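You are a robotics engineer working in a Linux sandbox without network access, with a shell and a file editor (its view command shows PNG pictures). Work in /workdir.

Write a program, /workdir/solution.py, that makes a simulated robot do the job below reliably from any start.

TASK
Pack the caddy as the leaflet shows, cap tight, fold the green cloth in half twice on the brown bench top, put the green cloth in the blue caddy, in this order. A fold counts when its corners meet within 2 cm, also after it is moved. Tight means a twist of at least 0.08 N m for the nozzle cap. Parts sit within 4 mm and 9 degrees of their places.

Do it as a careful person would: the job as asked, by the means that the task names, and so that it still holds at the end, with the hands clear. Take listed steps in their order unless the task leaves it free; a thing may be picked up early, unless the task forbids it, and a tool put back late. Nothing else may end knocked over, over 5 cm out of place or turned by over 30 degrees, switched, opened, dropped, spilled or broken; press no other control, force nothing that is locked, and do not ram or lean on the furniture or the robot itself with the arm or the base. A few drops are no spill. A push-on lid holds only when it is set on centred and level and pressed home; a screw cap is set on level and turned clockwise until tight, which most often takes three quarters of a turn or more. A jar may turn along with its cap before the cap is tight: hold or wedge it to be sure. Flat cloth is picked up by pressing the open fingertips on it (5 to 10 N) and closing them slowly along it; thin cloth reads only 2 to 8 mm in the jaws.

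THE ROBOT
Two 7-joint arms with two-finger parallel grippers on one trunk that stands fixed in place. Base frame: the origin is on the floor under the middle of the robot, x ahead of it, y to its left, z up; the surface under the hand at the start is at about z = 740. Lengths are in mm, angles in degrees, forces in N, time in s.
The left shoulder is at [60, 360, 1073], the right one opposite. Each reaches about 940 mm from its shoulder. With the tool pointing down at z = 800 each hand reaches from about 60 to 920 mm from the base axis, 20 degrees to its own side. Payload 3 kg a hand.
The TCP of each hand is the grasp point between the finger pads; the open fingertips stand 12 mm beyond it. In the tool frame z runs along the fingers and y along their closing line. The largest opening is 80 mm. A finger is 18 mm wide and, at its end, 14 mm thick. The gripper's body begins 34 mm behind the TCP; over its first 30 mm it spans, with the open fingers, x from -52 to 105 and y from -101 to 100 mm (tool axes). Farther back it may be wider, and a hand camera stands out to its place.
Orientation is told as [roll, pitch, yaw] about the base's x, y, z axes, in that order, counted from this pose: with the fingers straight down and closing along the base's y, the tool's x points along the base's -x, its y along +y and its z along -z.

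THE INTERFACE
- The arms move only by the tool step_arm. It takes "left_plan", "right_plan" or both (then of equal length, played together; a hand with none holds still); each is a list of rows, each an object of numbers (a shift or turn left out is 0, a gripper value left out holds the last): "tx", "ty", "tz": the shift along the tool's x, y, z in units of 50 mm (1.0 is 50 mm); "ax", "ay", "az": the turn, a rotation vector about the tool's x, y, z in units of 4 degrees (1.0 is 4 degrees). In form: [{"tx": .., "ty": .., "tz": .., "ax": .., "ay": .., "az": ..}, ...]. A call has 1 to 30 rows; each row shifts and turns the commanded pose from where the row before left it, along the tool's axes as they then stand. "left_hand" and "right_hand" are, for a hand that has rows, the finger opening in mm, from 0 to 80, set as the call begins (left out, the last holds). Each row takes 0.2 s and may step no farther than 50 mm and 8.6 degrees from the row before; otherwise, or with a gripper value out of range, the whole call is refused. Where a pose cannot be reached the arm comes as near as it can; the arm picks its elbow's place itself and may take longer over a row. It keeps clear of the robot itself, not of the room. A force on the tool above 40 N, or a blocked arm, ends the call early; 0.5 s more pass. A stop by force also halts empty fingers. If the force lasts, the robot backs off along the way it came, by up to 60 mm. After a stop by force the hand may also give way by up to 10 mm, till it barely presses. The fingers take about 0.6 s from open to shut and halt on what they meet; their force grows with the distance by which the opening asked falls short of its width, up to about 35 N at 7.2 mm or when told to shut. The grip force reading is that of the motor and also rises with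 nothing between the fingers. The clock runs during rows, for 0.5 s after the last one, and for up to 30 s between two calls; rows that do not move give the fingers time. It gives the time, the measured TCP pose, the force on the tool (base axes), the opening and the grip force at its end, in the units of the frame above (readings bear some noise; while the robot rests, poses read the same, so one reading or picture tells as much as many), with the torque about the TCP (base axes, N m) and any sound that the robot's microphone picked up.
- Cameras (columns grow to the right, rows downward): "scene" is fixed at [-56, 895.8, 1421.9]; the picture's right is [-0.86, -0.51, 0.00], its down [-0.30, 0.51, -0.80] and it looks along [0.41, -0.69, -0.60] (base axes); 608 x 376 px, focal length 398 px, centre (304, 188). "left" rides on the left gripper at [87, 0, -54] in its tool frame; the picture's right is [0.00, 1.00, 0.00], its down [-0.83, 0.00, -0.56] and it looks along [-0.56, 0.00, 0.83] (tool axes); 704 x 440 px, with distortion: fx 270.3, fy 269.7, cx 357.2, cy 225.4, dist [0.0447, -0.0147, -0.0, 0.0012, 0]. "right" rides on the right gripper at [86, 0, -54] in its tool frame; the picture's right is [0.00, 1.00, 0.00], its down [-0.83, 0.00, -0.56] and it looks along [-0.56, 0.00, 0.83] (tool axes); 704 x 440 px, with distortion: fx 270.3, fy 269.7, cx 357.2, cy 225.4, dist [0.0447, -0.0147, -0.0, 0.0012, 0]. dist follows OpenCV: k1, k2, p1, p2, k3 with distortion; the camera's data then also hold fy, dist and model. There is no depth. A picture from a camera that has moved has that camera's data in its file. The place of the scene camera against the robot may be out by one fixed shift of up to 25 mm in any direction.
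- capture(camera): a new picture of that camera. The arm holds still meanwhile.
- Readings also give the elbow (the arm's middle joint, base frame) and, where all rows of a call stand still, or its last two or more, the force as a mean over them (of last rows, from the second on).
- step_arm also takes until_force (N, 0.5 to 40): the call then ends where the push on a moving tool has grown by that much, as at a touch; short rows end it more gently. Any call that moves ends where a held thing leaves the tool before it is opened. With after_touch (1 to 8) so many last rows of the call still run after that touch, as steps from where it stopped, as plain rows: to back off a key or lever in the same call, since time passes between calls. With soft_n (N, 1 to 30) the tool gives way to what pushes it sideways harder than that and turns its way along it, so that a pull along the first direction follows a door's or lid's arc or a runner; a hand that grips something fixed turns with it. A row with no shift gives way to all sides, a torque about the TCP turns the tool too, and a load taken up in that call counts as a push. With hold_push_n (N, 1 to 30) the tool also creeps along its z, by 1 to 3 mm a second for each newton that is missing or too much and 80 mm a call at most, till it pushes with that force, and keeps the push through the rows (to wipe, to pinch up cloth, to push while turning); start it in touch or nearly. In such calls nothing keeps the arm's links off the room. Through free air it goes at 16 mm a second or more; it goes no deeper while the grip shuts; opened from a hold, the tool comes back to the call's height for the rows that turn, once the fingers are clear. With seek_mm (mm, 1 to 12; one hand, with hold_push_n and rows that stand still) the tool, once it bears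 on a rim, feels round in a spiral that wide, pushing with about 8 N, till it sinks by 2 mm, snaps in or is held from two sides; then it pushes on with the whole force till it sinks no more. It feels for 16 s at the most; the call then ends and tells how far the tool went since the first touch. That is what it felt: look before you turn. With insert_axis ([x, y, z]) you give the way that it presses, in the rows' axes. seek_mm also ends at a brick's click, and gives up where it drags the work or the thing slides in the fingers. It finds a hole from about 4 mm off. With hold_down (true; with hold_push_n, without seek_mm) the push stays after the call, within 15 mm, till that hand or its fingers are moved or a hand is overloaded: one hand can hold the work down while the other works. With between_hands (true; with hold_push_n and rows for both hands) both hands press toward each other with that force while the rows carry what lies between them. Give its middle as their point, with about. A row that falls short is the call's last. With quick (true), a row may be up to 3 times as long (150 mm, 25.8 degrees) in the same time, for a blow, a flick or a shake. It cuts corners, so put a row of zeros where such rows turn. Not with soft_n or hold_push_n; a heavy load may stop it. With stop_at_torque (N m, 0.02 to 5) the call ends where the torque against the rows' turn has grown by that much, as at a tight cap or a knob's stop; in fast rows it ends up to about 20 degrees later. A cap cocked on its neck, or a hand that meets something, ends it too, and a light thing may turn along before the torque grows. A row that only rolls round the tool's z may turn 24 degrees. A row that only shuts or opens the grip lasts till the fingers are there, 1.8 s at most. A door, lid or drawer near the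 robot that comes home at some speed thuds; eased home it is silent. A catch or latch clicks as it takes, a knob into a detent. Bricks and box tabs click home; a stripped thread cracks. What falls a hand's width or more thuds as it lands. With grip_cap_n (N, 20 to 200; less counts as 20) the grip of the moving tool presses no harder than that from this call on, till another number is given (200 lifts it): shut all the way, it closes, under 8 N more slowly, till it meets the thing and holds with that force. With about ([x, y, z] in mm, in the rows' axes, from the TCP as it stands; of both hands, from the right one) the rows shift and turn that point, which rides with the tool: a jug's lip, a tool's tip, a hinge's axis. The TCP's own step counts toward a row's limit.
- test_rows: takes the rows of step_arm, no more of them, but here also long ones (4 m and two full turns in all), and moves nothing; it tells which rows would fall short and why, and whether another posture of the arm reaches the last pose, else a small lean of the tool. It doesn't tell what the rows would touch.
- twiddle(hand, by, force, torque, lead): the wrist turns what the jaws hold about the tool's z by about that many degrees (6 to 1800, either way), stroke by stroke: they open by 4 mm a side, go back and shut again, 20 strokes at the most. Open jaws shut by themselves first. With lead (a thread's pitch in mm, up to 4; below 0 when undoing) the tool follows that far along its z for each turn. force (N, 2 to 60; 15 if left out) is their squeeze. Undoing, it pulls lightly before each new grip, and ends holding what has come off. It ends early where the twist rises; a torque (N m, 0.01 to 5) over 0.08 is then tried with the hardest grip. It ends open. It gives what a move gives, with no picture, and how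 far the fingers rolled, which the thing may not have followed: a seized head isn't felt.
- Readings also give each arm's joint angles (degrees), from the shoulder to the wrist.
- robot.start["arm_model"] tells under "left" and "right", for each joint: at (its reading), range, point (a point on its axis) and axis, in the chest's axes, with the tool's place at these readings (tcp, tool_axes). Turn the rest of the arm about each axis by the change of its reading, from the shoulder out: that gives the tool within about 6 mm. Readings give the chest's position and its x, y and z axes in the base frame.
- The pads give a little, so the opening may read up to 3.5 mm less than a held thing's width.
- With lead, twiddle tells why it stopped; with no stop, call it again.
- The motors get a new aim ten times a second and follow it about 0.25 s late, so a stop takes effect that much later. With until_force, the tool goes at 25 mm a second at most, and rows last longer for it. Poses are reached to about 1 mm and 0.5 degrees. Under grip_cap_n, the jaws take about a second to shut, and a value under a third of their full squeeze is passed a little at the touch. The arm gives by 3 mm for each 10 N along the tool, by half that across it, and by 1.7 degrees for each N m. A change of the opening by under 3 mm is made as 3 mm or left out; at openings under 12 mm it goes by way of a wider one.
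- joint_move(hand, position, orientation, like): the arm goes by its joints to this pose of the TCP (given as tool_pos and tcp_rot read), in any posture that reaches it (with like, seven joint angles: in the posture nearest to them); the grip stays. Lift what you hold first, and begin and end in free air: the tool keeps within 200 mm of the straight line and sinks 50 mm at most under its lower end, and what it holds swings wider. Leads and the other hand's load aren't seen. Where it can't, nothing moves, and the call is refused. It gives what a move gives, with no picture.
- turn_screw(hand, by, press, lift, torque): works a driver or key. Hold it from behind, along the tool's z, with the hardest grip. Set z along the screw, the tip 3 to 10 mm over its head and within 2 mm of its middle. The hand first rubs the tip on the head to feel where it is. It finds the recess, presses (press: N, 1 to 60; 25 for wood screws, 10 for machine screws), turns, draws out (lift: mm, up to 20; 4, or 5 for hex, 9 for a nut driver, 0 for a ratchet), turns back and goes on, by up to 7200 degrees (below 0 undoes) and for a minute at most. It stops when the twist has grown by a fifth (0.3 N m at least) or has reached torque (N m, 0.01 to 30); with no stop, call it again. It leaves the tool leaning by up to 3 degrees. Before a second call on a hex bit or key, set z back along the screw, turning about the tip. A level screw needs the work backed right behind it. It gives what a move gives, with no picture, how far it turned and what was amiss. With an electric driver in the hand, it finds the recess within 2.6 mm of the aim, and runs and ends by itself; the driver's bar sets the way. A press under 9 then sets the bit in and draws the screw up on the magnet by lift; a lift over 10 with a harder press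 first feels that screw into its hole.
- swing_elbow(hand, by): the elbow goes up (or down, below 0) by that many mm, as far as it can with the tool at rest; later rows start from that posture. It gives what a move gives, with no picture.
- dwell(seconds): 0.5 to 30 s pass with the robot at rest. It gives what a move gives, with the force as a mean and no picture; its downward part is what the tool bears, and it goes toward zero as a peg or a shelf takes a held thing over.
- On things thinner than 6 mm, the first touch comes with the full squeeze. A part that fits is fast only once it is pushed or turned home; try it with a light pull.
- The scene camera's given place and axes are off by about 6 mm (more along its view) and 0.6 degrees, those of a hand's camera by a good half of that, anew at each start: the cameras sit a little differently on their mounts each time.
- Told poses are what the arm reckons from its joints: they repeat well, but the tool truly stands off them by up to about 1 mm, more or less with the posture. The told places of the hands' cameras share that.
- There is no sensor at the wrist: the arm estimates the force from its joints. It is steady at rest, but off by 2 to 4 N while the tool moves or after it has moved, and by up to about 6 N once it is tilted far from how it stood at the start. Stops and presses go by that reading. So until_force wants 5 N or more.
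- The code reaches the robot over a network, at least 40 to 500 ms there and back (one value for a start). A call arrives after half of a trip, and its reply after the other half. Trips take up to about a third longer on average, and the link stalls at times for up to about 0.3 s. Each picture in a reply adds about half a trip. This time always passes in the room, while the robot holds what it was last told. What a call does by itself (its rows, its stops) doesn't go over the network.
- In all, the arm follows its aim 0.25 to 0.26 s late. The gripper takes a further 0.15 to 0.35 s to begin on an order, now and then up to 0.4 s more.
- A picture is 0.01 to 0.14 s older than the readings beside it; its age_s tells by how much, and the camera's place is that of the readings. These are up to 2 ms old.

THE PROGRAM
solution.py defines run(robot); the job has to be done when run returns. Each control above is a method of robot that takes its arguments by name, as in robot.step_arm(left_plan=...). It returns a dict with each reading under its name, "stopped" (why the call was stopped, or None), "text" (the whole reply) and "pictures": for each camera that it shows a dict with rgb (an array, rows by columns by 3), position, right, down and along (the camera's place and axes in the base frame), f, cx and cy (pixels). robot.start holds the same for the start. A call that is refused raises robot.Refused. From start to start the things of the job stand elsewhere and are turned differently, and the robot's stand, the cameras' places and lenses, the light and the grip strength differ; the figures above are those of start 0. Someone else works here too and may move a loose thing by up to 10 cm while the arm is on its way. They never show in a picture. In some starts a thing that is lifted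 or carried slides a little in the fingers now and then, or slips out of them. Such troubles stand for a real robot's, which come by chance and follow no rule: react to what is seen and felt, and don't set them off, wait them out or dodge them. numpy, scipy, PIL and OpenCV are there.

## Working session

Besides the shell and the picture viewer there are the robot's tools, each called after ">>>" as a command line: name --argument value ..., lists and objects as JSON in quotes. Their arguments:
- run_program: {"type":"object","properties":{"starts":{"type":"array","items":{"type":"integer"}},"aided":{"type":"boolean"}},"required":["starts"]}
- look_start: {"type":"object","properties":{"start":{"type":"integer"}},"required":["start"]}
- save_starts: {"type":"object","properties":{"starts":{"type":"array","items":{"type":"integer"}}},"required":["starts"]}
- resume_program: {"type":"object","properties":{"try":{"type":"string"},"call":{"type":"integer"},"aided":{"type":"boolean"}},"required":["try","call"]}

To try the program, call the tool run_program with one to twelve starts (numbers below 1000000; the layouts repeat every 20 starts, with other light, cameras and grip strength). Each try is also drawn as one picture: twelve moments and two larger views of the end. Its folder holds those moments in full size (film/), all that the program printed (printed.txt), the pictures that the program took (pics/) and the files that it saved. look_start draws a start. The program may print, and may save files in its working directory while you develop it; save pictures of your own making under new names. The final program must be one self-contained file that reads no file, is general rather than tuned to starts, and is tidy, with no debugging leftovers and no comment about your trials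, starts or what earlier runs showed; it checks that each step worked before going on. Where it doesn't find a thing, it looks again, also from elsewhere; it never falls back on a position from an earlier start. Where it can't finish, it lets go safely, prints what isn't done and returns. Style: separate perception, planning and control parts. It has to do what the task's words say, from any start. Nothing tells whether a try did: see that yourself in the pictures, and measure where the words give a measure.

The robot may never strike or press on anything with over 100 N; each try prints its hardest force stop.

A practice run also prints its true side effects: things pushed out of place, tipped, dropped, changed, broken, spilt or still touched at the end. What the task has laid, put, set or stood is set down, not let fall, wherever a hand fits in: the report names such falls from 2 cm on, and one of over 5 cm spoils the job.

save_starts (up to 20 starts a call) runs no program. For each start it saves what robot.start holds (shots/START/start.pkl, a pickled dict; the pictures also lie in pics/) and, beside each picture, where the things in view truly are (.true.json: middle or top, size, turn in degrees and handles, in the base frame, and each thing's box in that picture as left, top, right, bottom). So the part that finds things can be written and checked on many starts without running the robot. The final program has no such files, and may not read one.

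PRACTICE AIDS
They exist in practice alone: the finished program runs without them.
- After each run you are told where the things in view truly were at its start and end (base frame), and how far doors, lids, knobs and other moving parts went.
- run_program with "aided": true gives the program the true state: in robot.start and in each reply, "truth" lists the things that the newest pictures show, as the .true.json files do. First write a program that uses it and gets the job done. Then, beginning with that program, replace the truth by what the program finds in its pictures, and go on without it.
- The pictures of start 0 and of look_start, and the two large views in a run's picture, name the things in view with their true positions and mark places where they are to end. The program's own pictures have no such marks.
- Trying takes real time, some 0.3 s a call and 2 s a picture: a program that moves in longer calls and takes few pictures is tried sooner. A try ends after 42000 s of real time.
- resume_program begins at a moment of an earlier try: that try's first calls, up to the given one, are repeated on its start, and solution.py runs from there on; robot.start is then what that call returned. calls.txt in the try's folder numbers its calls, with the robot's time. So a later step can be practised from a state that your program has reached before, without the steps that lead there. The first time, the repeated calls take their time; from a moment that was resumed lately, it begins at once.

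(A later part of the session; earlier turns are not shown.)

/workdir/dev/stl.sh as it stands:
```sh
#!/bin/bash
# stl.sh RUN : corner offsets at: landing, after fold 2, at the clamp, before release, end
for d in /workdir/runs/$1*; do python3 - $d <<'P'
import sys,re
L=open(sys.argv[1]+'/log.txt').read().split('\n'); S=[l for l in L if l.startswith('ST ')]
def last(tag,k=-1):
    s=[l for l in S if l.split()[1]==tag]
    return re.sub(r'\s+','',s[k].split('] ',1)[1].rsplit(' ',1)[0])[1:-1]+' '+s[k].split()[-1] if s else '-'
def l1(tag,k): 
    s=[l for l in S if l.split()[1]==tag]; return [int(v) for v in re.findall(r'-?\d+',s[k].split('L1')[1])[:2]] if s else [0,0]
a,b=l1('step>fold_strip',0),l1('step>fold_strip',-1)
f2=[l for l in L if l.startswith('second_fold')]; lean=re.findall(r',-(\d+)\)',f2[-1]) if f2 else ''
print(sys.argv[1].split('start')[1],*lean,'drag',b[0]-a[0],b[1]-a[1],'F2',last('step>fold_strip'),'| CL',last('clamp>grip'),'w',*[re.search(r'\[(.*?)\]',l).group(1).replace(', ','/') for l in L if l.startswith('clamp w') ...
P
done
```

>>> run_program --starts '[680,682,683,685,686,687,688,693,695,697,698,699]' --aided true

```text
start 680: the program ran to its end; ended at 1022 s after 365 calls; force stops 0; side effects: none; picture: runs/054_start680/film.png
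truly, at the start (base frame, mm): square bottle middle [741.0, -323.0, 795.0], turned -169.0 degrees; round brush middle [453.0, -270.0, 808.0], turned -90.0 degrees; flat pencil middle [407.0, -270.0, 806.0], turned -90.0 degrees; clamp pad middle [301.0, -324.0, 770.0], turned -11.0 degrees; clamp pad middle [604.0, -280.0, 770.0], turned -74.0 degrees; nozzle cap middle [601.0, -163.0, 755.0], turned -84.0 degrees; green cloth middle [484.0, 323.0, 741.0], its own corners [[299.0, 512.0, 741.0], [262.0, 192.0, 741.0], [662.0, 142.0, 741.0], [698.0, 462.0, 741.0]], 100% lying open; brown bench top top [595.0, 135.0, 740.0], turned -90.0 degrees; blue caddy top [420.0, -25.0, 746.0], turned -90.0 degrees; blue caddy middle [420.0, -60.0, 761.0], turned -90.0 degrees; leaflet middle [793.0, -24.0, 873.0], turned -90.0 degrees; tip block middle [563.0, -390.0, 760.0], turned -90.0 degrees; green rib middle [371.0, -372.0, 761.0], turned -90.0 degrees; black rib middle [366.0, -409.0, 761.0], turned -90.0 degrees; root block middle [578.0, -465.0, 757.0], turned -90.0 degrees; red rib middle [377.0, -446.0, 761.0], turned -90.0 degrees
truly, at the end (base frame, mm): square bottle middle [513.0, -170.0, 801.0], turned -90.0 degrees; round brush middle [455.0, -169.0, 809.0], turned 60.0 degrees; flat pencil middle [413.0, -170.0, 807.0], turned -91.0 degrees; clamp pad middle [370.0, -170.0, 776.0], turned 90.0 degrees; clamp pad middle [326.0, -169.0, 776.0], turned -90.0 degrees; green cloth middle [484.0, 323.0, 741.0], its own corners [[299.0, 512.0, 741.0], [262.0, 192.0, 741.0], [662.0, 142.0, 741.0], [698.0, 462.0, 741.0]], 100% lying open; brown bench top top [595.0, 135.0, 740.0], turned -90.0 degrees; blue caddy top [420.0, -25.0, 746.0], turned -90.0 degrees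; clamp screw middle [587.0, 648.0, 831.0], turned -90.0 degrees; leaflet middle [793.0, -24.0, 873.0], turned -90.0 degrees; iron weight middle [355.0, 675.0, 770.0], turned -90.0 degrees; upright c-clamp middle [570.0, 648.0, 793.0], turned -90.0 degrees; star knob middle [455.0, 680.0, 750.0], turned -90.0 degrees; clamp screw middle [587.0, 723.0, 831.0], turned -90.0 degrees
Packing: the brush is not to be seen
Packing: the brush is not to be seen
Packing: the brush is not to be seen
Packing: the brush is not to be seen
Packing: the brush is not to be seen
Packing: the brush is not to be seen
Packing: the brush is not to be seen
PACKED False ['brush']
Cloth: a pose was out of reach
Cloth: a pose was out of reach
Cloth: a pose was out of reach
Cloth: a pose was out of reach
gave up

start 682: the program ran to its end; ended at 810 s after 311 calls; force stops 0; side effects: none; picture: runs/054_start682/film.png
truly, at the start (base frame, mm): square bottle middle [754.0, -295.0, 795.0], turned 16.0 degrees; round brush middle [603.0, -320.0, 808.0], turned -90.0 degrees; flat pencil middle [557.0, -320.0, 806.0], turned -90.0 degrees; clamp pad middle [512.0, -320.0, 775.0], turned -90.0 degrees; clamp pad middle [468.0, -372.0, 770.0], turned 146.0 degrees; nozzle cap middle [837.0, -209.0, 755.0], turned 55.0 degrees; green cloth middle [640.0, 284.0, 741.0], its own corners [[447.0, 465.0, 741.0], [424.0, 145.0, 741.0], [825.0, 110.0, 741.0], [848.0, 431.0, 741.0]], 100% lying open; brown bench top top [745.0, 85.0, 740.0], turned -90.0 degrees; blue caddy top [570.0, -75.0, 746.0], turned -90.0 degrees; green rib middle [521.0, -422.0, 761.0], turned -90.0 degrees; black rib middle [516.0, -459.0, 761.0], turned -90.0 degrees; blue caddy middle [570.0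, -110.0, 761.0], turned -90.0 degrees; red rib middle [527.0, -496.0, 761.0], turned -90.0 degrees; blue rib middle [519.0, -533.0, 761.0], turned -90.0 degrees; tip block middle [713.0, -440.0, 760.0], turned -90.0 degrees; white rib middle [514.0, -570.0, 761.0], turned -90.0 degrees
truly, at the end (base frame, mm): square bottle middle [660.0, -222.0, 801.0], turned 0.0 degrees; round brush middle [602.0, -222.0, 809.0], turned -151.0 degrees; flat pencil middle [560.0, -221.0, 807.0], turned -90.0 degrees; clamp pad middle [516.0, -222.0, 776.0], turned -90.0 degrees; clamp pad middle [472.0, -222.0, 776.0], turned 90.0 degrees; nozzle cap middle [660.0, -222.0, 862.0], turned 135.0 degrees; green cloth middle [565.0, -76.0, 750.0], its own corners [[477.0, 0.0, 752.0], [473.0, 0.0, 751.0], [469.0, -1.0, 749.0], [469.0, 1.0, 747.0]], 27% lying open; brown bench top top [745.0, 85.0, 740.0], turned -90.0 degrees; blue caddy top [567.0, -76.0, 746.0], turned -90.0 degrees; iron weight middle [505.0, 625.0, 770.0], turned -90.0 degrees; blue caddy middle [567.0, -111.0, 761.0], turned -90.0 degrees; star knob middle [605.0, 705.0, 750.0], turned -90.0 degrees; star knob middle [605.0, 630.0, 750.0], turned -90.0 degrees; clamp screw middle [737.0, 673.0, 831.0], turned -90.0 degrees; clamp screw middle [737.0, 598.0, 831.0], turned -90.0 degrees; upright c-clamp middle [720.0, 673.0, 793.0], turned -90.0 degrees
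Packing: stopped in row 7 (right hand): the arm was blocked; the commanded pose is now the measured one
PACKED True []
RESULT True 9.5

start 683: the program ran to its end; ended at 1107 s after 403 calls; force stops 0; side effects: none; picture: runs/054_start683/film.png
truly, at the start (base frame, mm): square bottle middle [709.0, -182.0, 795.0], turned 178.0 degrees; round brush middle [553.0, -320.0, 808.0], turned -90.0 degrees; flat pencil middle [507.0, -320.0, 806.0], turned -90.0 degrees; clamp pad middle [523.0, -282.0, 770.0], turned 5.0 degrees; clamp pad middle [417.0, -320.0, 775.0], turned -90.0 degrees; nozzle cap middle [757.0, -294.0, 755.0], turned -111.0 degrees; green cloth middle [595.0, 295.0, 741.0], its own corners [[363.0, 421.0, 741.0], [421.0, 105.0, 741.0], [818.0, 174.0, 741.0], [759.0, 490.0, 741.0]], 100% lying open; brown bench top top [695.0, 85.0, 740.0], turned -90.0 degrees; blue caddy top [520.0, -75.0, 746.0], turned -90.0 degrees; green rib middle [471.0, -422.0, 761.0], turned -90.0 degrees; blue caddy middle [520.0, -110.0, 761.0], turned -90.0 degrees; black rib middle [466.0, -459.0, 761.0], turned -90.0 degrees; tip block middle [662.0, -441.0, 760.0], turned -90.0 degrees; red rib middle [476.0, -496.0, 761.0], turned -90.0 degrees; blue rib middle [469.0, -533.0, 761.0], turned -90.0 degrees; root block middle [678.0, -515.0, 757.0], turned -90.0 degrees
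truly, at the end (base frame, mm): square bottle middle [613.0, -220.0, 801.0], turned 90.0 degrees; round brush middle [555.0, -221.0, 809.0], turned -151.0 degrees; flat pencil middle [513.0, -219.0, 807.0], turned -90.0 degrees; clamp pad middle [425.0, -220.0, 776.0], turned -90.0 degrees; clamp pad middle [470.0, -219.0, 776.0], turned 90.0 degrees; nozzle cap middle [613.0, -220.0, 862.0], turned 135.0 degrees; green cloth middle [510.0, -79.0, 754.0], its own corners [[477.0, -1.0, 761.0], [416.0, -15.0, 750.0], [433.0, 0.0, 749.0], [423.0, -9.0, 747.0]], 25% lying open; brown bench top top [695.0, 85.0, 740.0], turned -90.0 degrees; blue caddy top [520.0, -75.0, 746.0], turned -90.0 degrees; blue caddy middle [520.0, -110.0, 761.0], turned -90.0 degrees; clamp screw middle [687.0, 673.0, 831.0], turned -90.0 degrees; clamp screw middle [687.0, 598.0, 831.0], turned -90.0 degrees; upright c-clamp middle [671.0, 598.0, 793.0], turned -90.0 degrees; hold-down bar middle [595.0, 793.0, 748.0], turned -90.0 degrees; green rib middle [471.0, -422.0, 761.0], turned -90.0 degrees; black rib middle [466.0, -459.0, 761.0], turned -90.0 degrees
Packing: the held thing left the fingers
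Packing: the held thing left the fingers
PACKED True []
Cloth: the fingers did not close on all layers of the cloth's end
Cloth: the fingers did not close on all layers of the cloth's end
RESULT True 63.5

start 685: the program ran to its end; ended at 824 s after 328 calls; force stops 0; side effects: none; picture: runs/054_start685/film.png
truly, at the start (base frame, mm): square bottle middle [686.0, -365.0, 795.0], turned -167.0 degrees; round brush middle [553.0, -370.0, 808.0], turned -90.0 degrees; flat pencil middle [507.0, -370.0, 806.0], turned -90.0 degrees; clamp pad middle [735.0, -253.0, 770.0], turned 56.0 degrees; clamp pad middle [360.0, -320.0, 770.0], turned -119.0 degrees; nozzle cap middle [609.0, -365.0, 755.0], turned -21.0 degrees; green cloth middle [602.0, 249.0, 741.0], its own corners [[359.0, 354.0, 741.0], [446.0, 45.0, 741.0], [835.0, 148.0, 741.0], [748.0, 458.0, 741.0]], 100% lying open; brown bench top top [695.0, 35.0, 740.0], turned -90.0 degrees; blue caddy top [520.0, -125.0, 746.0], turned -90.0 degrees; blue caddy middle [520.0, -160.0, 761.0], turned -90.0 degrees; green rib middle [471.0, -472.0, 761.0], turned -90.0 degrees; black rib middle [466.0, -509.0, 761.0], turned -90.0 degrees; tip block middle [663.0, -490.0, 760.0], turned -90.0 degrees; red rib middle [477.0, -546.0, 761.0], turned -90.0 degrees; blue rib middle [469.0, -583.0, 761.0], turned -90.0 degrees
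truly, at the end (base frame, mm): square bottle middle [613.0, -270.0, 801.0], turned 91.0 degrees; round brush middle [556.0, -270.0, 809.0], turned -151.0 degrees; flat pencil middle [513.0, -270.0, 807.0], turned -90.0 degrees; clamp pad middle [425.0, -270.0, 776.0], turned 90.0 degrees; clamp pad middle [470.0, -270.0, 776.0], turned -90.0 degrees; nozzle cap middle [613.0, -270.0, 862.0], turned 135.0 degrees; green cloth middle [515.0, -130.0, 751.0], its own corners [[432.0, -54.0, 752.0], [419.0, -59.0, 752.0], [411.0, -62.0, 749.0], [411.0, -62.0, 747.0]], 28% lying open; brown bench top top [695.0, 35.0, 740.0], turned -90.0 degrees; blue caddy top [520.0, -125.0, 746.0], turned -90.0 degrees; blue caddy middle [520.0, -160.0, 761.0], turned -90.0 degrees; clamp screw middle [687.0, 623.0, 831.0], turned -90.0 degrees; iron weight middle [455.0, 575.0, 770.0], turned -90.0 degrees; upright c-clamp middle [670.0, 623.0, 793.0], turned -90.0 degrees; clamp screw middle [687.0, 548.0, 831.0], turned -90.0 degrees; star knob middle [555.0, 580.0, 750.0], turned -90.0 degrees; upright c-clamp middle [670.0, 548.0, 793.0], turned -90.0 degrees
Packing: the held thing left the fingers
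PACKED True []
RESULT True 23.0

start 686: the program ran to its end; ended at 4742 s after 2397 calls; force stops 0; side effects: none; picture: runs/054_start686/film.png
truly, at the start (base frame, mm): square bottle middle [671.0, -266.0, 795.0], turned 62.0 degrees; round brush middle [553.0, -270.0, 808.0], turned -90.0 degrees; flat pencil middle [507.0, -270.0, 806.0], turned -90.0 degrees; clamp pad middle [760.0, -288.0, 770.0], turned -23.0 degrees; clamp pad middle [562.0, -349.0, 746.0], turned 22.0 degrees; nozzle cap middle [749.0, -201.0, 755.0], turned -135.0 degrees; green cloth middle [571.0, 364.0, 741.0], its own corners [[386.0, 553.0, 741.0], [349.0, 234.0, 741.0], [748.0, 183.0, 741.0], [785.0, 502.0, 741.0]], 100% lying open; brown bench top top [695.0, 135.0, 740.0], turned -90.0 degrees; blue caddy top [520.0, -25.0, 746.0], turned -90.0 degrees; tip block middle [663.0, -390.0, 760.0], turned -90.0 degrees; blue caddy middle [520.0, -60.0, 761.0], turned -90.0 degrees; green rib middle [471.0, -372.0, 761.0], turned -90.0 degrees; root block middle [678.0, -465.0, 757.0], turned -90.0 degrees; black rib middle [466.0, -409.0, 761.0], turned -90.0 degrees; leaflet middle [922.0, -60.0, 873.0], turned -91.0 degrees; red rib middle [477.0, -446.0, 761.0], turned -90.0 degrees
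truly, at the end (base frame, mm): square bottle middle [615.0, -168.0, 801.0], turned 87.0 degrees; round brush middle [558.0, -167.0, 809.0], turned 89.0 degrees; flat pencil middle [515.0, -166.0, 807.0], turned -91.0 degrees; clamp pad middle [472.0, -164.0, 776.0], turned 89.0 degrees; clamp pad middle [526.0, 23.0, 752.0], turned -150.0 degrees; nozzle cap middle [615.0, -168.0, 862.0], turned 90.0 degrees; green cloth middle [571.0, 364.0, 741.0], its own corners [[386.0, 553.0, 741.0], [349.0, 234.0, 741.0], [748.0, 183.0, 741.0], [785.0, 502.0, 741.0]], 100% lying open; brown bench top top [695.0, 135.0, 740.0], turned -90.0 degrees; blue caddy top [525.0, -21.0, 746.0], turned -91.0 degrees; green rib middle [471.0, -372.0, 761.0], turned -90.0 degrees; black rib middle [466.0, -409.0, 761.0], turned -90.0 degrees; clamp screw middle [687.0, 648.0, 831.0], turned -90.0 degrees; red rib middle [477.0, -446.0, 761.0], turned -90.0 degrees; upright c-clamp middle [670.0, 648.0, 793.0], turned -90.0 degrees; blue rib middle [469.0, -483.0, 761.0], turned -90.0 degrees; blue caddy middle [524.0, -56.0, 761.0], turned -91.0 degrees
PACKED False ['second pad']
Cloth: the arms find no way to fold the cloth
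Cloth: the arms find no way to fold the cloth
Cloth: the arms find no way to fold the cloth
Cloth: the arms find no way to fold the cloth
gave up

start 687: the program ran to its end; ended at 871 s after 357 calls; force stops 0; side effects: none; picture: runs/054_start687/film.png
truly, at the start (base frame, mm): square bottle middle [681.0, -424.0, 795.0], turned -179.0 degrees; round brush middle [503.0, -420.0, 808.0], turned -90.0 degrees; flat pencil middle [457.0, -420.0, 806.0], turned -90.0 degrees; clamp pad middle [312.0, -386.0, 770.0], turned -76.0 degrees; clamp pad middle [664.0, -269.0, 770.0], turned 138.0 degrees; nozzle cap middle [662.0, -332.0, 755.0], turned -161.0 degrees; green cloth middle [566.0, 160.0, 741.0], its own corners [[352.0, 316.0, 741.0], [369.0, -5.0, 741.0], [771.0, 11.0, 741.0], [755.0, 332.0, 741.0]], 100% lying open; brown bench top top [645.0, -15.0, 740.0], turned -90.0 degrees; blue caddy top [470.0, -175.0, 746.0], turned -90.0 degrees; blue caddy middle [470.0, -210.0, 761.0], turned -90.0 degrees; green rib middle [421.0, -522.0, 761.0], turned -90.0 degrees; black rib middle [416.0, -559.0, 761.0], turned -90.0 degrees; tip block middle [613.0, -540.0, 760.0], turned -90.0 degrees; red rib middle [427.0, -596.0, 761.0], turned -90.0 degrees
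truly, at the end (base frame, mm): square bottle middle [563.0, -328.0, 801.0], turned 177.0 degrees; round brush middle [505.0, -327.0, 809.0], turned 59.0 degrees; flat pencil middle [462.0, -327.0, 807.0], turned -91.0 degrees; clamp pad middle [374.0, -325.0, 776.0], turned -91.0 degrees; clamp pad middle [419.0, -325.0, 776.0], turned -91.0 degrees; nozzle cap middle [563.0, -328.0, 862.0], turned 121.0 degrees; green cloth middle [471.0, -181.0, 751.0], its own corners [[377.0, -113.0, 752.0], [369.0, -118.0, 750.0], [377.0, -102.0, 749.0], [376.0, -103.0, 747.0]], 26% lying open; brown bench top top [645.0, -15.0, 740.0], turned -90.0 degrees; blue caddy top [472.0, -181.0, 746.0], turned -91.0 degrees; blue caddy middle [472.0, -216.0, 761.0], turned -91.0 degrees; star knob middle [505.0, 605.0, 750.0], turned -90.0 degrees; star knob middle [505.0, 530.0, 750.0], turned -90.0 degrees; iron weight middle [405.0, 525.0, 770.0], turned -90.0 degrees; upright c-clamp middle [620.0, 498.0, 793.0], turned -90.0 degrees; green rib middle [421.0, -522.0, 761.0], turned -90.0 degrees; leaflet middle [850.0, -230.0, 873.0], turned -89.0 degrees
Packing: the bottle does not show in its seat
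Packing: the held thing left the fingers
Packing: the held thing left the fingers
PACKED True []
Cloth: the fingers did not close on all layers of the cloth's end
RESULT True 17.9

start 688: the program ran to its end; ended at 1046 s after 395 calls; force stops 0; side effects: none; picture: runs/054_start688/film.png
truly, at the start (base frame, mm): square bottle middle [622.0, -328.0, 795.0], turned 139.0 degrees; round brush middle [553.0, -320.0, 808.0], turned -90.0 degrees; flat pencil middle [507.0, -320.0, 806.0], turned -90.0 degrees; clamp pad middle [462.0, -320.0, 775.0], turned -90.0 degrees; clamp pad middle [417.0, -320.0, 775.0], turned -90.0 degrees; nozzle cap middle [703.0, -308.0, 755.0], turned -151.0 degrees; green cloth middle [591.0, 295.0, 741.0], its own corners [[380.0, 455.0, 741.0], [391.0, 133.0, 741.0], [793.0, 142.0, 741.0], [782.0, 463.0, 741.0]], 100% lying open; brown bench top top [695.0, 85.0, 740.0], turned -90.0 degrees; blue caddy top [520.0, -75.0, 746.0], turned -90.0 degrees; green rib middle [471.0, -422.0, 761.0], turned -90.0 degrees; black rib middle [466.0, -459.0, 761.0], turned -90.0 degrees; blue caddy middle [520.0, -110.0, 761.0], turned -90.0 degrees; red rib middle [477.0, -496.0, 761.0], turned -90.0 degrees; tip block middle [663.0, -440.0, 760.0], turned -90.0 degrees; blue rib middle [469.0, -533.0, 761.0], turned -90.0 degrees; white rib middle [464.0, -570.0, 761.0], turned -90.0 degrees
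truly, at the end (base frame, mm): square bottle middle [613.0, -219.0, 801.0], turned 180.0 degrees; round brush middle [555.0, -220.0, 809.0], turned -150.0 degrees; flat pencil middle [512.0, -220.0, 807.0], turned -90.0 degrees; clamp pad middle [425.0, -220.0, 776.0], turned -90.0 degrees; clamp pad middle [470.0, -221.0, 776.0], turned 90.0 degrees; nozzle cap middle [613.0, -219.0, 862.0], turned 105.0 degrees; green cloth middle [518.0, -94.0, 753.0], its own corners [[580.0, -110.0, 755.0], [419.0, -9.0, 751.0], [425.0, -12.0, 749.0], [432.0, -14.0, 747.0]], 25% lying open; brown bench top top [695.0, 85.0, 740.0], turned -90.0 degrees; blue caddy top [520.0, -75.0, 746.0], turned -90.0 degrees; clamp screw middle [687.0, 673.0, 831.0], turned -90.0 degrees; iron weight middle [455.0, 625.0, 770.0], turned -90.0 degrees; locating dowel middle [411.0, 720.0, 765.0], turned -90.0 degrees; blue caddy middle [520.0, -110.0, 761.0], turned -90.0 degrees; clamp screw middle [687.0, 598.0, 831.0], turned -90.0 degrees; locating dowel middle [411.0, 765.0, 765.0], turned -90.0 degrees; star knob middle [555.0, 705.0, 750.0], turned -90.0 degrees
Packing: the brush is not to be seen
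Packing: the brush is not to be seen
Packing: the brush is not to be seen
Packing: the brush is not to be seen
PACKED True []
Cloth: the fingers did not close on all layers of the cloth's end
Cloth: the fingers did not close on all layers of the cloth's end
RESULT True 190.1

start 693: the program ran to its end; ended at 922 s after 330 calls; force stops 0; side effects: none; picture: runs/054_start693/film.png
truly, at the start (base frame, mm): square bottle middle [729.0, -360.0, 795.0], turned -165.0 degrees; round brush middle [603.0, -370.0, 808.0], turned -90.0 degrees; flat pencil middle [557.0, -370.0, 806.0], turned -90.0 degrees; clamp pad middle [746.0, -230.0, 770.0], turned -59.0 degrees; clamp pad middle [545.0, -421.0, 770.0], turned -79.0 degrees; nozzle cap middle [814.0, -380.0, 755.0], turned -36.0 degrees; green cloth middle [689.0, 227.0, 741.0], its own corners [[484.0, 394.0, 741.0], [483.0, 72.0, 741.0], [886.0, 67.0, 741.0], [885.0, 388.0, 741.0]], 100% lying open; brown bench top top [745.0, 35.0, 740.0], turned -90.0 degrees; blue caddy top [570.0, -125.0, 746.0], turned -90.0 degrees; yellow rib middle [524.0, -658.0, 761.0], turned -90.0 degrees; white rib middle [514.0, -620.0, 761.0], turned -90.0 degrees; blue rib middle [519.0, -583.0, 761.0], turned -90.0 degrees; main spar middle [445.0, -900.0, 758.0], turned -90.0 degrees; red rib middle [526.0, -546.0, 761.0], turned -90.0 degrees; black rib middle [516.0, -509.0, 761.0], turned -90.0 degrees; hinge spar middle [489.0, -900.0, 758.0], turned -90.0 degrees
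truly, at the end (base frame, mm): square bottle middle [662.0, -270.0, 801.0], turned -180.0 degrees; round brush middle [606.0, -269.0, 809.0], turned -150.0 degrees; flat pencil middle [562.0, -268.0, 807.0], turned -91.0 degrees; clamp pad middle [519.0, -269.0, 776.0], turned 89.0 degrees; clamp pad middle [474.0, -268.0, 776.0], turned -91.0 degrees; nozzle cap middle [662.0, -270.0, 862.0], turned 106.0 degrees; green cloth middle [572.0, -128.0, 751.0], its own corners [[487.0, -48.0, 754.0], [482.0, -48.0, 752.0], [481.0, -44.0, 748.0], [482.0, -43.0, 747.0]], 27% lying open; brown bench top top [745.0, 35.0, 740.0], turned -90.0 degrees; blue caddy top [571.0, -124.0, 746.0], turned -91.0 degrees; blue caddy middle [571.0, -159.0, 761.0], turned -91.0 degrees; green rib middle [521.0, -472.0, 761.0], turned -90.0 degrees
Packing: the brush is not to be seen
Packing: the brush is not to be seen
Packing: the brush is not to be seen
PACKED True []
RESULT True 9.9

start 695: the program ran to its end; ended at 918 s after 374 calls; force stops 0; side effects: none; picture: runs/054_start695/film.png
truly, at the start (base frame, mm): square bottle middle [728.0, -273.0, 795.0], turned 113.0 degrees; round brush middle [603.0, -270.0, 808.0], turned -90.0 degrees; flat pencil middle [557.0, -270.0, 806.0], turned -90.0 degrees; clamp pad middle [421.0, -254.0, 770.0], turned -122.0 degrees; clamp pad middle [461.0, -320.0, 770.0], turned -52.0 degrees; nozzle cap middle [793.0, -132.0, 755.0], turned 25.0 degrees; green cloth middle [622.0, 318.0, 741.0], its own corners [[440.0, 509.0, 741.0], [398.0, 190.0, 741.0], [797.0, 134.0, 741.0], [838.0, 453.0, 741.0]], 100% lying open; brown bench top top [745.0, 135.0, 740.0], turned -90.0 degrees; blue caddy top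 [570.0, -25.0, 746.0], turned -90.0 degrees; tip block middle [712.0, -391.0, 760.0], turned -90.0 degrees; green rib middle [521.0, -372.0, 761.0], turned -90.0 degrees; black rib middle [516.0, -409.0, 761.0], turned -90.0 degrees; blue caddy middle [570.0, -60.0, 761.0], turned -90.0 degrees; red rib middle [526.0, -446.0, 761.0], turned -90.0 degrees; root block middle [728.0, -465.0, 757.0], turned -90.0 degrees; blue rib middle [519.0, -483.0, 761.0], turned -90.0 degrees
truly, at the end (base frame, mm): square bottle middle [663.0, -170.0, 801.0], turned 90.0 degrees; round brush middle [606.0, -169.0, 809.0], turned 60.0 degrees; flat pencil middle [563.0, -170.0, 807.0], turned -90.0 degrees; clamp pad middle [520.0, -170.0, 776.0], turned 90.0 degrees; clamp pad middle [475.0, -171.0, 776.0], turned -90.0 degrees; nozzle cap middle [663.0, -170.0, 862.0], turned 149.0 degrees; green cloth middle [606.0, 2.0, 756.0], its own corners [[732.0, 126.0, 741.0], [526.0, 70.0, 747.0], [466.0, 47.0, 748.0], [476.0, 49.0, 747.0]], 36% lying open; brown bench top top [745.0, 135.0, 740.0], turned -90.0 degrees; blue caddy top [570.0, -25.0, 746.0], turned -90.0 degrees; blue caddy middle [570.0, -60.0, 761.0], turned -90.0 degrees; clamp screw middle [737.0, 648.0, 831.0], turned -90.0 degrees; clamp screw middle [737.0, 723.0, 831.0], turned -90.0 degrees; upright c-clamp middle [721.0, 648.0, 793.0], turned -90.0 degrees; upright c-clamp middle [721.0, 723.0, 793.0], turned -90.0 degrees; hold-down bar middle [645.0, 843.0, 748.0], turned -90.0 degrees; leaflet middle [967.0, -60.0, 873.0], turned -92.0 degrees
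Packing: the brush is not to be seen
Packing: the brush is not to be seen
Packing: the brush is not to be seen
PACKED True []
Cloth: the fingers did not close on all layers of the cloth's end
Cloth: the fingers did not close on all layers of the cloth's end
RESULT False 277.6

start 697: the program ran to its end; ended at 708 s after 303 calls; force stops 0; side effects: none; picture: runs/054_start697/film.png
truly, at the start (base frame, mm): square bottle middle [722.0, -429.0, 795.0], turned 172.0 degrees; round brush middle [553.0, -420.0, 808.0], turned -90.0 degrees; flat pencil middle [507.0, -420.0, 806.0], turned -90.0 degrees; clamp pad middle [462.0, -420.0, 775.0], turned -90.0 degrees; clamp pad middle [534.0, -463.0, 770.0], turned -143.0 degrees; nozzle cap middle [638.0, -417.0, 755.0], turned -26.0 degrees; green cloth middle [573.0, 176.0, 741.0], its own corners [[393.0, 370.0, 741.0], [347.0, 52.0, 741.0], [745.0, -10.0, 741.0], [791.0, 308.0, 741.0]], 100% lying open; brown bench top top [695.0, -15.0, 740.0], turned -90.0 degrees; blue caddy top [520.0, -175.0, 746.0], turned -90.0 degrees; green rib middle [471.0, -522.0, 761.0], turned -90.0 degrees; leaflet middle [898.0, -191.0, 873.0], turned -88.0 degrees; blue caddy middle [520.0, -210.0, 761.0], turned -90.0 degrees; black rib middle [466.0, -559.0, 761.0], turned -90.0 degrees; red rib middle [477.0, -596.0, 761.0], turned -90.0 degrees; blue rib middle [469.0, -633.0, 761.0], turned -90.0 degrees
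truly, at the end (base frame, mm): square bottle middle [613.0, -320.0, 801.0], turned -2.0 degrees; round brush middle [556.0, -319.0, 809.0], turned -149.0 degrees; flat pencil middle [513.0, -320.0, 807.0], turned -90.0 degrees; clamp pad middle [470.0, -320.0, 776.0], turned -90.0 degrees; clamp pad middle [424.0, -320.0, 776.0], turned -90.0 degrees; nozzle cap middle [613.0, -320.0, 862.0], turned 91.0 degrees; green cloth middle [520.0, -177.0, 751.0], its own corners [[427.0, -98.0, 753.0], [426.0, -99.0, 751.0], [427.0, -98.0, 748.0], [429.0, -95.0, 747.0]], 27% lying open; brown bench top top [695.0, -15.0, 740.0], turned -90.0 degrees; blue caddy top [520.0, -175.0, 746.0], turned -90.0 degrees; blue caddy middle [520.0, -210.0, 761.0], turned -90.0 degrees; clamp screw middle [687.0, 573.0, 831.0], turned -90.0 degrees; star knob middle [555.0, 605.0, 750.0], turned -90.0 degrees; hold-down bar middle [595.0, 693.0, 748.0], turned -90.0 degrees; long door block middle [411.0, 765.0, 746.0], turned -90.0 degrees; iron weight middle [455.0, 525.0, 770.0], turned -90.0 degrees; upright c-clamp middle [670.0, 573.0, 793.0], turned -90.0 degrees
Packing: the held thing left the fingers
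Packing: the cap is not where it was
PACKED True []
RESULT True 7.0

start 698: the program ran to its end; ended at 1102 s after 380 calls; force stops 0; side effects: none; picture: runs/054_start698/film.png
truly, at the start (base frame, mm): square bottle middle [713.0, -265.0, 795.0], turned -124.0 degrees; round brush middle [503.0, -320.0, 808.0], turned -90.0 degrees; flat pencil middle [457.0, -320.0, 806.0], turned -90.0 degrees; clamp pad middle [543.0, -302.0, 770.0], turned -109.0 degrees; clamp pad middle [324.0, -294.0, 770.0], turned 119.0 degrees; nozzle cap middle [596.0, -339.0, 755.0], turned -90.0 degrees; green cloth middle [567.0, 265.0, 741.0], its own corners [[357.0, 425.0, 741.0], [366.0, 104.0, 741.0], [769.0, 111.0, 741.0], [759.0, 433.0, 741.0]], 100% lying open; brown bench top top [645.0, 85.0, 740.0], turned -90.0 degrees; blue caddy top [470.0, -75.0, 746.0], turned -90.0 degrees; green rib middle [421.0, -422.0, 761.0], turned -90.0 degrees; blue caddy middle [470.0, -110.0, 761.0], turned -90.0 degrees; black rib middle [416.0, -459.0, 761.0], turned -90.0 degrees; tip block middle [613.0, -440.0, 760.0], turned -90.0 degrees; red rib middle [427.0, -496.0, 761.0], turned -90.0 degrees; blue rib middle [419.0, -533.0, 761.0], turned -90.0 degrees; root block middle [628.0, -515.0, 757.0], turned -90.0 degrees
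truly, at the end (base frame, mm): square bottle middle [562.0, -219.0, 801.0], turned 180.0 degrees; round brush middle [507.0, -220.0, 809.0], turned 61.0 degrees; flat pencil middle [464.0, -219.0, 807.0], turned -90.0 degrees; clamp pad middle [420.0, -220.0, 776.0], turned -90.0 degrees; clamp pad middle [375.0, -221.0, 776.0], turned 90.0 degrees; nozzle cap middle [562.0, -219.0, 862.0], turned 165.0 degrees; green cloth middle [466.0, -77.0, 751.0], its own corners [[386.0, -1.0, 752.0], [369.0, -3.0, 751.0], [365.0, -7.0, 749.0], [369.0, -7.0, 747.0]], 27% lying open; brown bench top top [645.0, 85.0, 740.0], turned -90.0 degrees; blue caddy top [470.0, -75.0, 746.0], turned -90.0 degrees; blue caddy middle [470.0, -110.0, 761.0], turned -90.0 degrees; iron weight middle [405.0, 625.0, 770.0], turned -90.0 degrees; green rib middle [421.0, -422.0, 761.0], turned -90.0 degrees
Packing: the held thing left the fingers
Packing: the fingers did not close on the cap
Packing: the hand finds no way to take the cap
Packing: the fingers did not close on the cap
PACKED True []
RESULT True 22.0

start 699: the program ran to its end; ended at 864 s after 313 calls; force stops 0; side effects: none; picture: runs/054_start699/film.png
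truly, at the start (base frame, mm): square bottle middle [735.0, -359.0, 795.0], turned -120.0 degrees; round brush middle [553.0, -370.0, 808.0], turned -90.0 degrees; flat pencil middle [507.0, -370.0, 806.0], turned -90.0 degrees; clamp pad middle [727.0, -295.0, 770.0], turned -18.0 degrees; clamp pad middle [383.0, -422.0, 770.0], turned 156.0 degrees; nozzle cap middle [561.0, -421.0, 755.0], turned -34.0 degrees; green cloth middle [621.0, 231.0, 741.0], its own corners [[408.0, 387.0, 741.0], [424.0, 66.0, 741.0], [826.0, 81.0, 741.0], [810.0, 402.0, 741.0]], 100% lying open; brown bench top top [695.0, 35.0, 740.0], turned -90.0 degrees; blue caddy top [520.0, -125.0, 746.0], turned -90.0 degrees; green rib middle [471.0, -472.0, 761.0], turned -90.0 degrees; blue caddy middle [520.0, -160.0, 761.0], turned -90.0 degrees; black rib middle [466.0, -509.0, 761.0], turned -90.0 degrees; tip block middle [662.0, -491.0, 760.0], turned -90.0 degrees; red rib middle [476.0, -546.0, 761.0], turned -90.0 degrees; blue rib middle [469.0, -583.0, 761.0], turned -90.0 degrees; root block middle [678.0, -565.0, 757.0], turned -90.0 degrees
truly, at the end (base frame, mm): square bottle middle [614.0, -269.0, 801.0], turned 180.0 degrees; round brush middle [578.0, -125.0, 756.0], turned 179.0 degrees; flat pencil middle [507.0, -370.0, 806.0], turned -90.0 degrees; clamp pad middle [727.0, -295.0, 770.0], turned -18.0 degrees; clamp pad middle [383.0, -422.0, 770.0], turned 156.0 degrees; nozzle cap middle [560.0, -426.0, 754.0], turned -92.0 degrees; green cloth middle [508.0, -126.0, 755.0], its own corners [[411.0, -62.0, 752.0], [409.0, -62.0, 750.0], [411.0, -53.0, 748.0], [413.0, -52.0, 747.0]], 27% lying open; brown bench top top [695.0, 35.0, 740.0], turned -90.0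 degrees; blue caddy top [520.0, -125.0, 746.0], turned -90.0 degrees; clamp screw middle [687.0, 623.0, 831.0], turned -90.0 degrees; blue caddy middle [520.0, -160.0, 761.0], turned -90.0 degrees; star knob middle [555.0, 655.0, 750.0], turned -90.0 degrees; iron weight middle [455.0, 575.0, 770.0], turned -90.0 degrees; upright c-clamp middle [671.0, 623.0, 793.0], turned -90.0 degrees; clamp screw middle [687.0, 548.0, 831.0], turned -90.0 degrees; star knob middle [555.0, 580.0, 750.0], turned -90.0 degrees
Packing: the fingers did not close on the cap
Packing: the brush is not to be seen
Packing: the brush is not to be seen
Packing: the brush is not to be seen
Packing: the brush is not to be seen
Packing: the brush is not to be seen
Packing: the brush is not to be seen
Packing: the brush is not to be seen
PACKED False ['cap', 'brush', 'pencil', 'first pad', 'second pad']
RESULT True 11.4
```

```bash
cd /workdir; bash dev/stl.sh 054; python3 dev/t29.py 054; python3 dev/t30.py 054
```

```text
680 drag 0 0 F2 - | CL - w | END - sh 0
682 drag 0 0 F2 [7,2,1],[7,-2,3],[6,5,5] 9.3 | CL [-8,-1,1],[-8,3,3],[-8,-3,2] 9.1 w 2.6/2.6 4.2/4.4 | END [0,-2,2],[4,-1,4],[8,-1,5] 9.5 sh 4
683 drag 0 0 F2 [4,-2,2],[10,7,8],[-50,1,7] 60.3 | CL [1,5,2],[-34,2,1],[28,4,12] 63.0 w 2.6/2.5 4.3/4.8 | END [10,9,2],[-7,-6,3],[54,8,14] 63.5 sh 5
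685 drag 0 0 F2 [6,1,2],[4,-5,4],[4,-2,6] 7.5 | CL [-5,0,1],[-3,6,4],[-4,5,4] 7.8 w 2.6/2.6 4.1/4.2 | END [0,0,2],[8,3,5],[21,8,5] 23.0 sh 3
686 drag 0 0 F2 - | CL - w | END - sh 0
687 drag 0 0 F2 [6,-1,2],[21,16,1],[17,15,5] 26.4 | CL [-6,3,2],[-21,-14,-3],[-20,-12,-2] 25.4 w 2.6/2.6 3.6/4.0 | END [1,1,2],[-7,-15,3],[1,-10,5] 17.9 sh 4
688 drag 0 0 F2 [5,-1,2],[8,-4,3],[-66,-4,9] 74.2 | CL [-6,6,3],[-20,6,5],[44,19,6] 65.3 w 2.6/2.5 4.7/3.4 | END - sh 4
693 drag 0 0 F2 [6,-1,2],[10,2,4],[9,9,11] 16.8 | CL [-7,1,1],[-12,-2,1],[-11,-8,0] 13.6 w 3.0/2.6 4.4/4.4 | END [-1,-1,1],[0,-5,5],[5,-5,7] 9.9 sh 3
695 drag 0 0 F2 - | CL [-17,2,2],[33,9,3],[83,-30,-3] 105.1 w 1.9/2.6 2.6/3.5 | END - sh 5
697 drag 0 0 F2 [6,0,2],[12,1,3],[14,5,5] 15.7 | CL [-7,0,2],[-13,-1,3],[-15,-5,2] 15.9 w 2.6/2.6 4.2/4.5 | END [-2,-3,1],[-3,-4,4],[-2,-3,6] 7.0 sh 3
698 drag 0 0 F2 [5,-4,2],[0,-11,3],[-4,-5,5] 11.4 | CL [-6,4,2],[-1,11,5],[3,6,4] 12.1 w 2.6/2.6 4.0/4.0 | END [-4,0,2],[0,4,4],[17,6,5] 22.0 sh 4
699 drag 0 0 F2 [5,0,2],[11,4,3],[13,10,5] 17.1 | CL [-6,3,3],[-13,-1,2],[-15,-6,2] 16.3 w 2.7/2.7 4.6/4.6 | END [-2,-1,1],[-4,-10,3],[-2,-10,5] 11.4 sh 3
682 pre y [-11. -17.] z [-19. -11.] post y [ -6. -15.] x [-12.  -7.] span 122 | far-L1 [ 9. -1.] hd -2 tcp-L1 [-38.  23.] hem [  6. -13.  10.   8.  -1.  14.] | end-tcp [ 45. -25.  44. -18.] end [ 7.  2.  7. -2.  6.  5.]
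683 pre y [-14. -18.] z [-13.  -6.] post y [ -9. -14.] x [-14.  -8.] span 123 | far-L1 [ 6. -5.] hd -3 tcp-L1 [-41.  17.] hem [  4. -12.  10.   7.  -3.  16.] | end-tcp [ 51. -10.  -9. -16.] end [  4.  -2.  10.   7. -50.   1.]
685 pre y [-15. -19.] z [-11.  -4.] post y [-12. -16.] x [-10.  -4.] span 121 | far-L1 [ 7. -2.] hd -3 tcp-L1 [-40.  23.] hem [  4. -14.   8.   8.  -6.  14.] | end-tcp [ 44. -28.  44. -25.] end [ 6.  1.  4. -5.  4. -2.]
687 pre y [-13. -17.] z [-14.  -7.] post y [ -9. -14.] x [-5.  1.] span 124 | far-L1 [ 8. -3.] hd -5 tcp-L1 [-36.  22.] hem [  1. -15.   3.   3.  -6.   8.] | end-tcp [57. -6. 53. -7.] end [ 6. -1. 21. 16. 17. 15.]
688 pre y [-14. -17.] z [-13.  -6.] post y [-11. -15.] x [-10.  -4.] span 122 | far-L1 [ 7. -5.] hd -3 tcp-L1 [-41.  22.] hem [  4. -14.   7.   6.  -6.  13.] | end-tcp [ 49. -26. -25. -26.] end [  5.  -1.   8.  -4. -66.  -4.]
693 pre y [-15. -18.] z [-20. -11.] post y [ -8. -14.] x [-14. -11.] span 121 | far-L1 [ 9. -5.] hd -3 tcp-L1 [-39.  21.] hem [  6. -11.  12.   8.  -2.  16.] | end-tcp [ 49. -19.  48. -12.] end [ 6. -1. 10.  2.  9.  9.]
697 pre y [-15. -19.] z [-14.  -7.] post y [-11. -16.] x [-12.  -6.] span 122 | far-L1 [ 8. -2.] hd -2 tcp-L1 [-40.  23.] hem [  5. -15.   8.   8.  -6.  14.] | end-tcp [ 52. -22.  54. -18.] end [ 6.  0. 12.  1. 14.  5.]
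698 pre y [-14. -18.] z [-17. -10.] post y [ -8. -14.] x [-8. -4.] span 122 | far-L1 [ 9. -8.] hd -4 tcp-L1 [-36.  16.] hem [  3. -13.   7.   5.  -3.  11.] | end-tcp [ 36. -27.  32. -21.] end [  5.  -4.   0. -11.  -4.  -5.]
699 pre y [-14. -18.] z [-13.  -7.] post y [-10. -15.] x [-14.  -8.] span 123 | far-L1 [ 8. -5.] hd -3 tcp-L1 [-39.  19.] hem [  4. -12.   9.   7.  -3.  15.] | end-tcp [ 50. -15.  52.  -9.] end [ 5.  0. 11.  4. 13. 10.]
054 695 edge 395 tcp  -17  material [49. 31.]  pre x [-21. -20.] z [-37. -18.] | post x(edge) [-41. -28.] hem [24. 11.] y [5. 4.] | far moved [0. 0.]
054 693 edge 395 tcp  -17  material [36. 29.]  pre x [-24. -21.] z [-20. -11.] | post x(edge) [-31. -28.] hem [14. 11.] y [7. 4.] | far moved [0. 0.]
054 682 edge 395 tcp  -18  material [33. 27.]  pre x [-26. -21.] z [-19. -11.] | post x(edge) [-30. -25.] hem [12.  7.] y [5. 2.] | far moved [-1.  0.]
054 698 edge 295 tcp  -22  material [37. 32.]  pre x [-24. -21.] z [-17. -10.] | post x(edge) [-30. -26.] hem [8. 4.] y [6. 4.] | far moved [0. 0.]
054 687 edge 295 tcp  -24  material [38. 32.]  pre x [-24. -21.] z [-14.  -7.] | post x(edge) [-29. -23.] hem [ 5. -1.] y [4. 3.] | far moved [0. 0.]
054 697 edge 345 tcp  -17  material [36. 29.]  pre x [-24. -20.] z [-14.  -7.] | post x(edge) [-29. -23.] hem [12.  6.] y [4. 3.] | far moved [0. 0.]
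054 699 edge 345 tcp  -16  material [37. 31.]  pre x [-24. -21.] z [-13.  -7.] | post x(edge) [-29. -23.] hem [14.  8.] y [4. 3.] | far moved [0. 0.]
054 683 edge 345 tcp  -16  material [32. 27.]  pre x [-23. -20.] z [-13.  -6.] | post x(edge) [-29. -23.] hem [14.  8.] y [5. 4.] | far moved [0. 0.]
054 688 edge 345 tcp  -18  material [33. 27.]  pre x [-24. -20.] z [-13.  -6.] | post x(edge) [-28. -22.] hem [10.  4.] y [3. 2.] | far moved [0. 0.]
054 685 edge 345 tcp  -17  material [34. 29.]  pre x [-24. -20.] z [-11.  -4.] | post x(edge) [-27. -21.] hem [10.  4.] y [3. 3.] | far moved [0. 0.]
```

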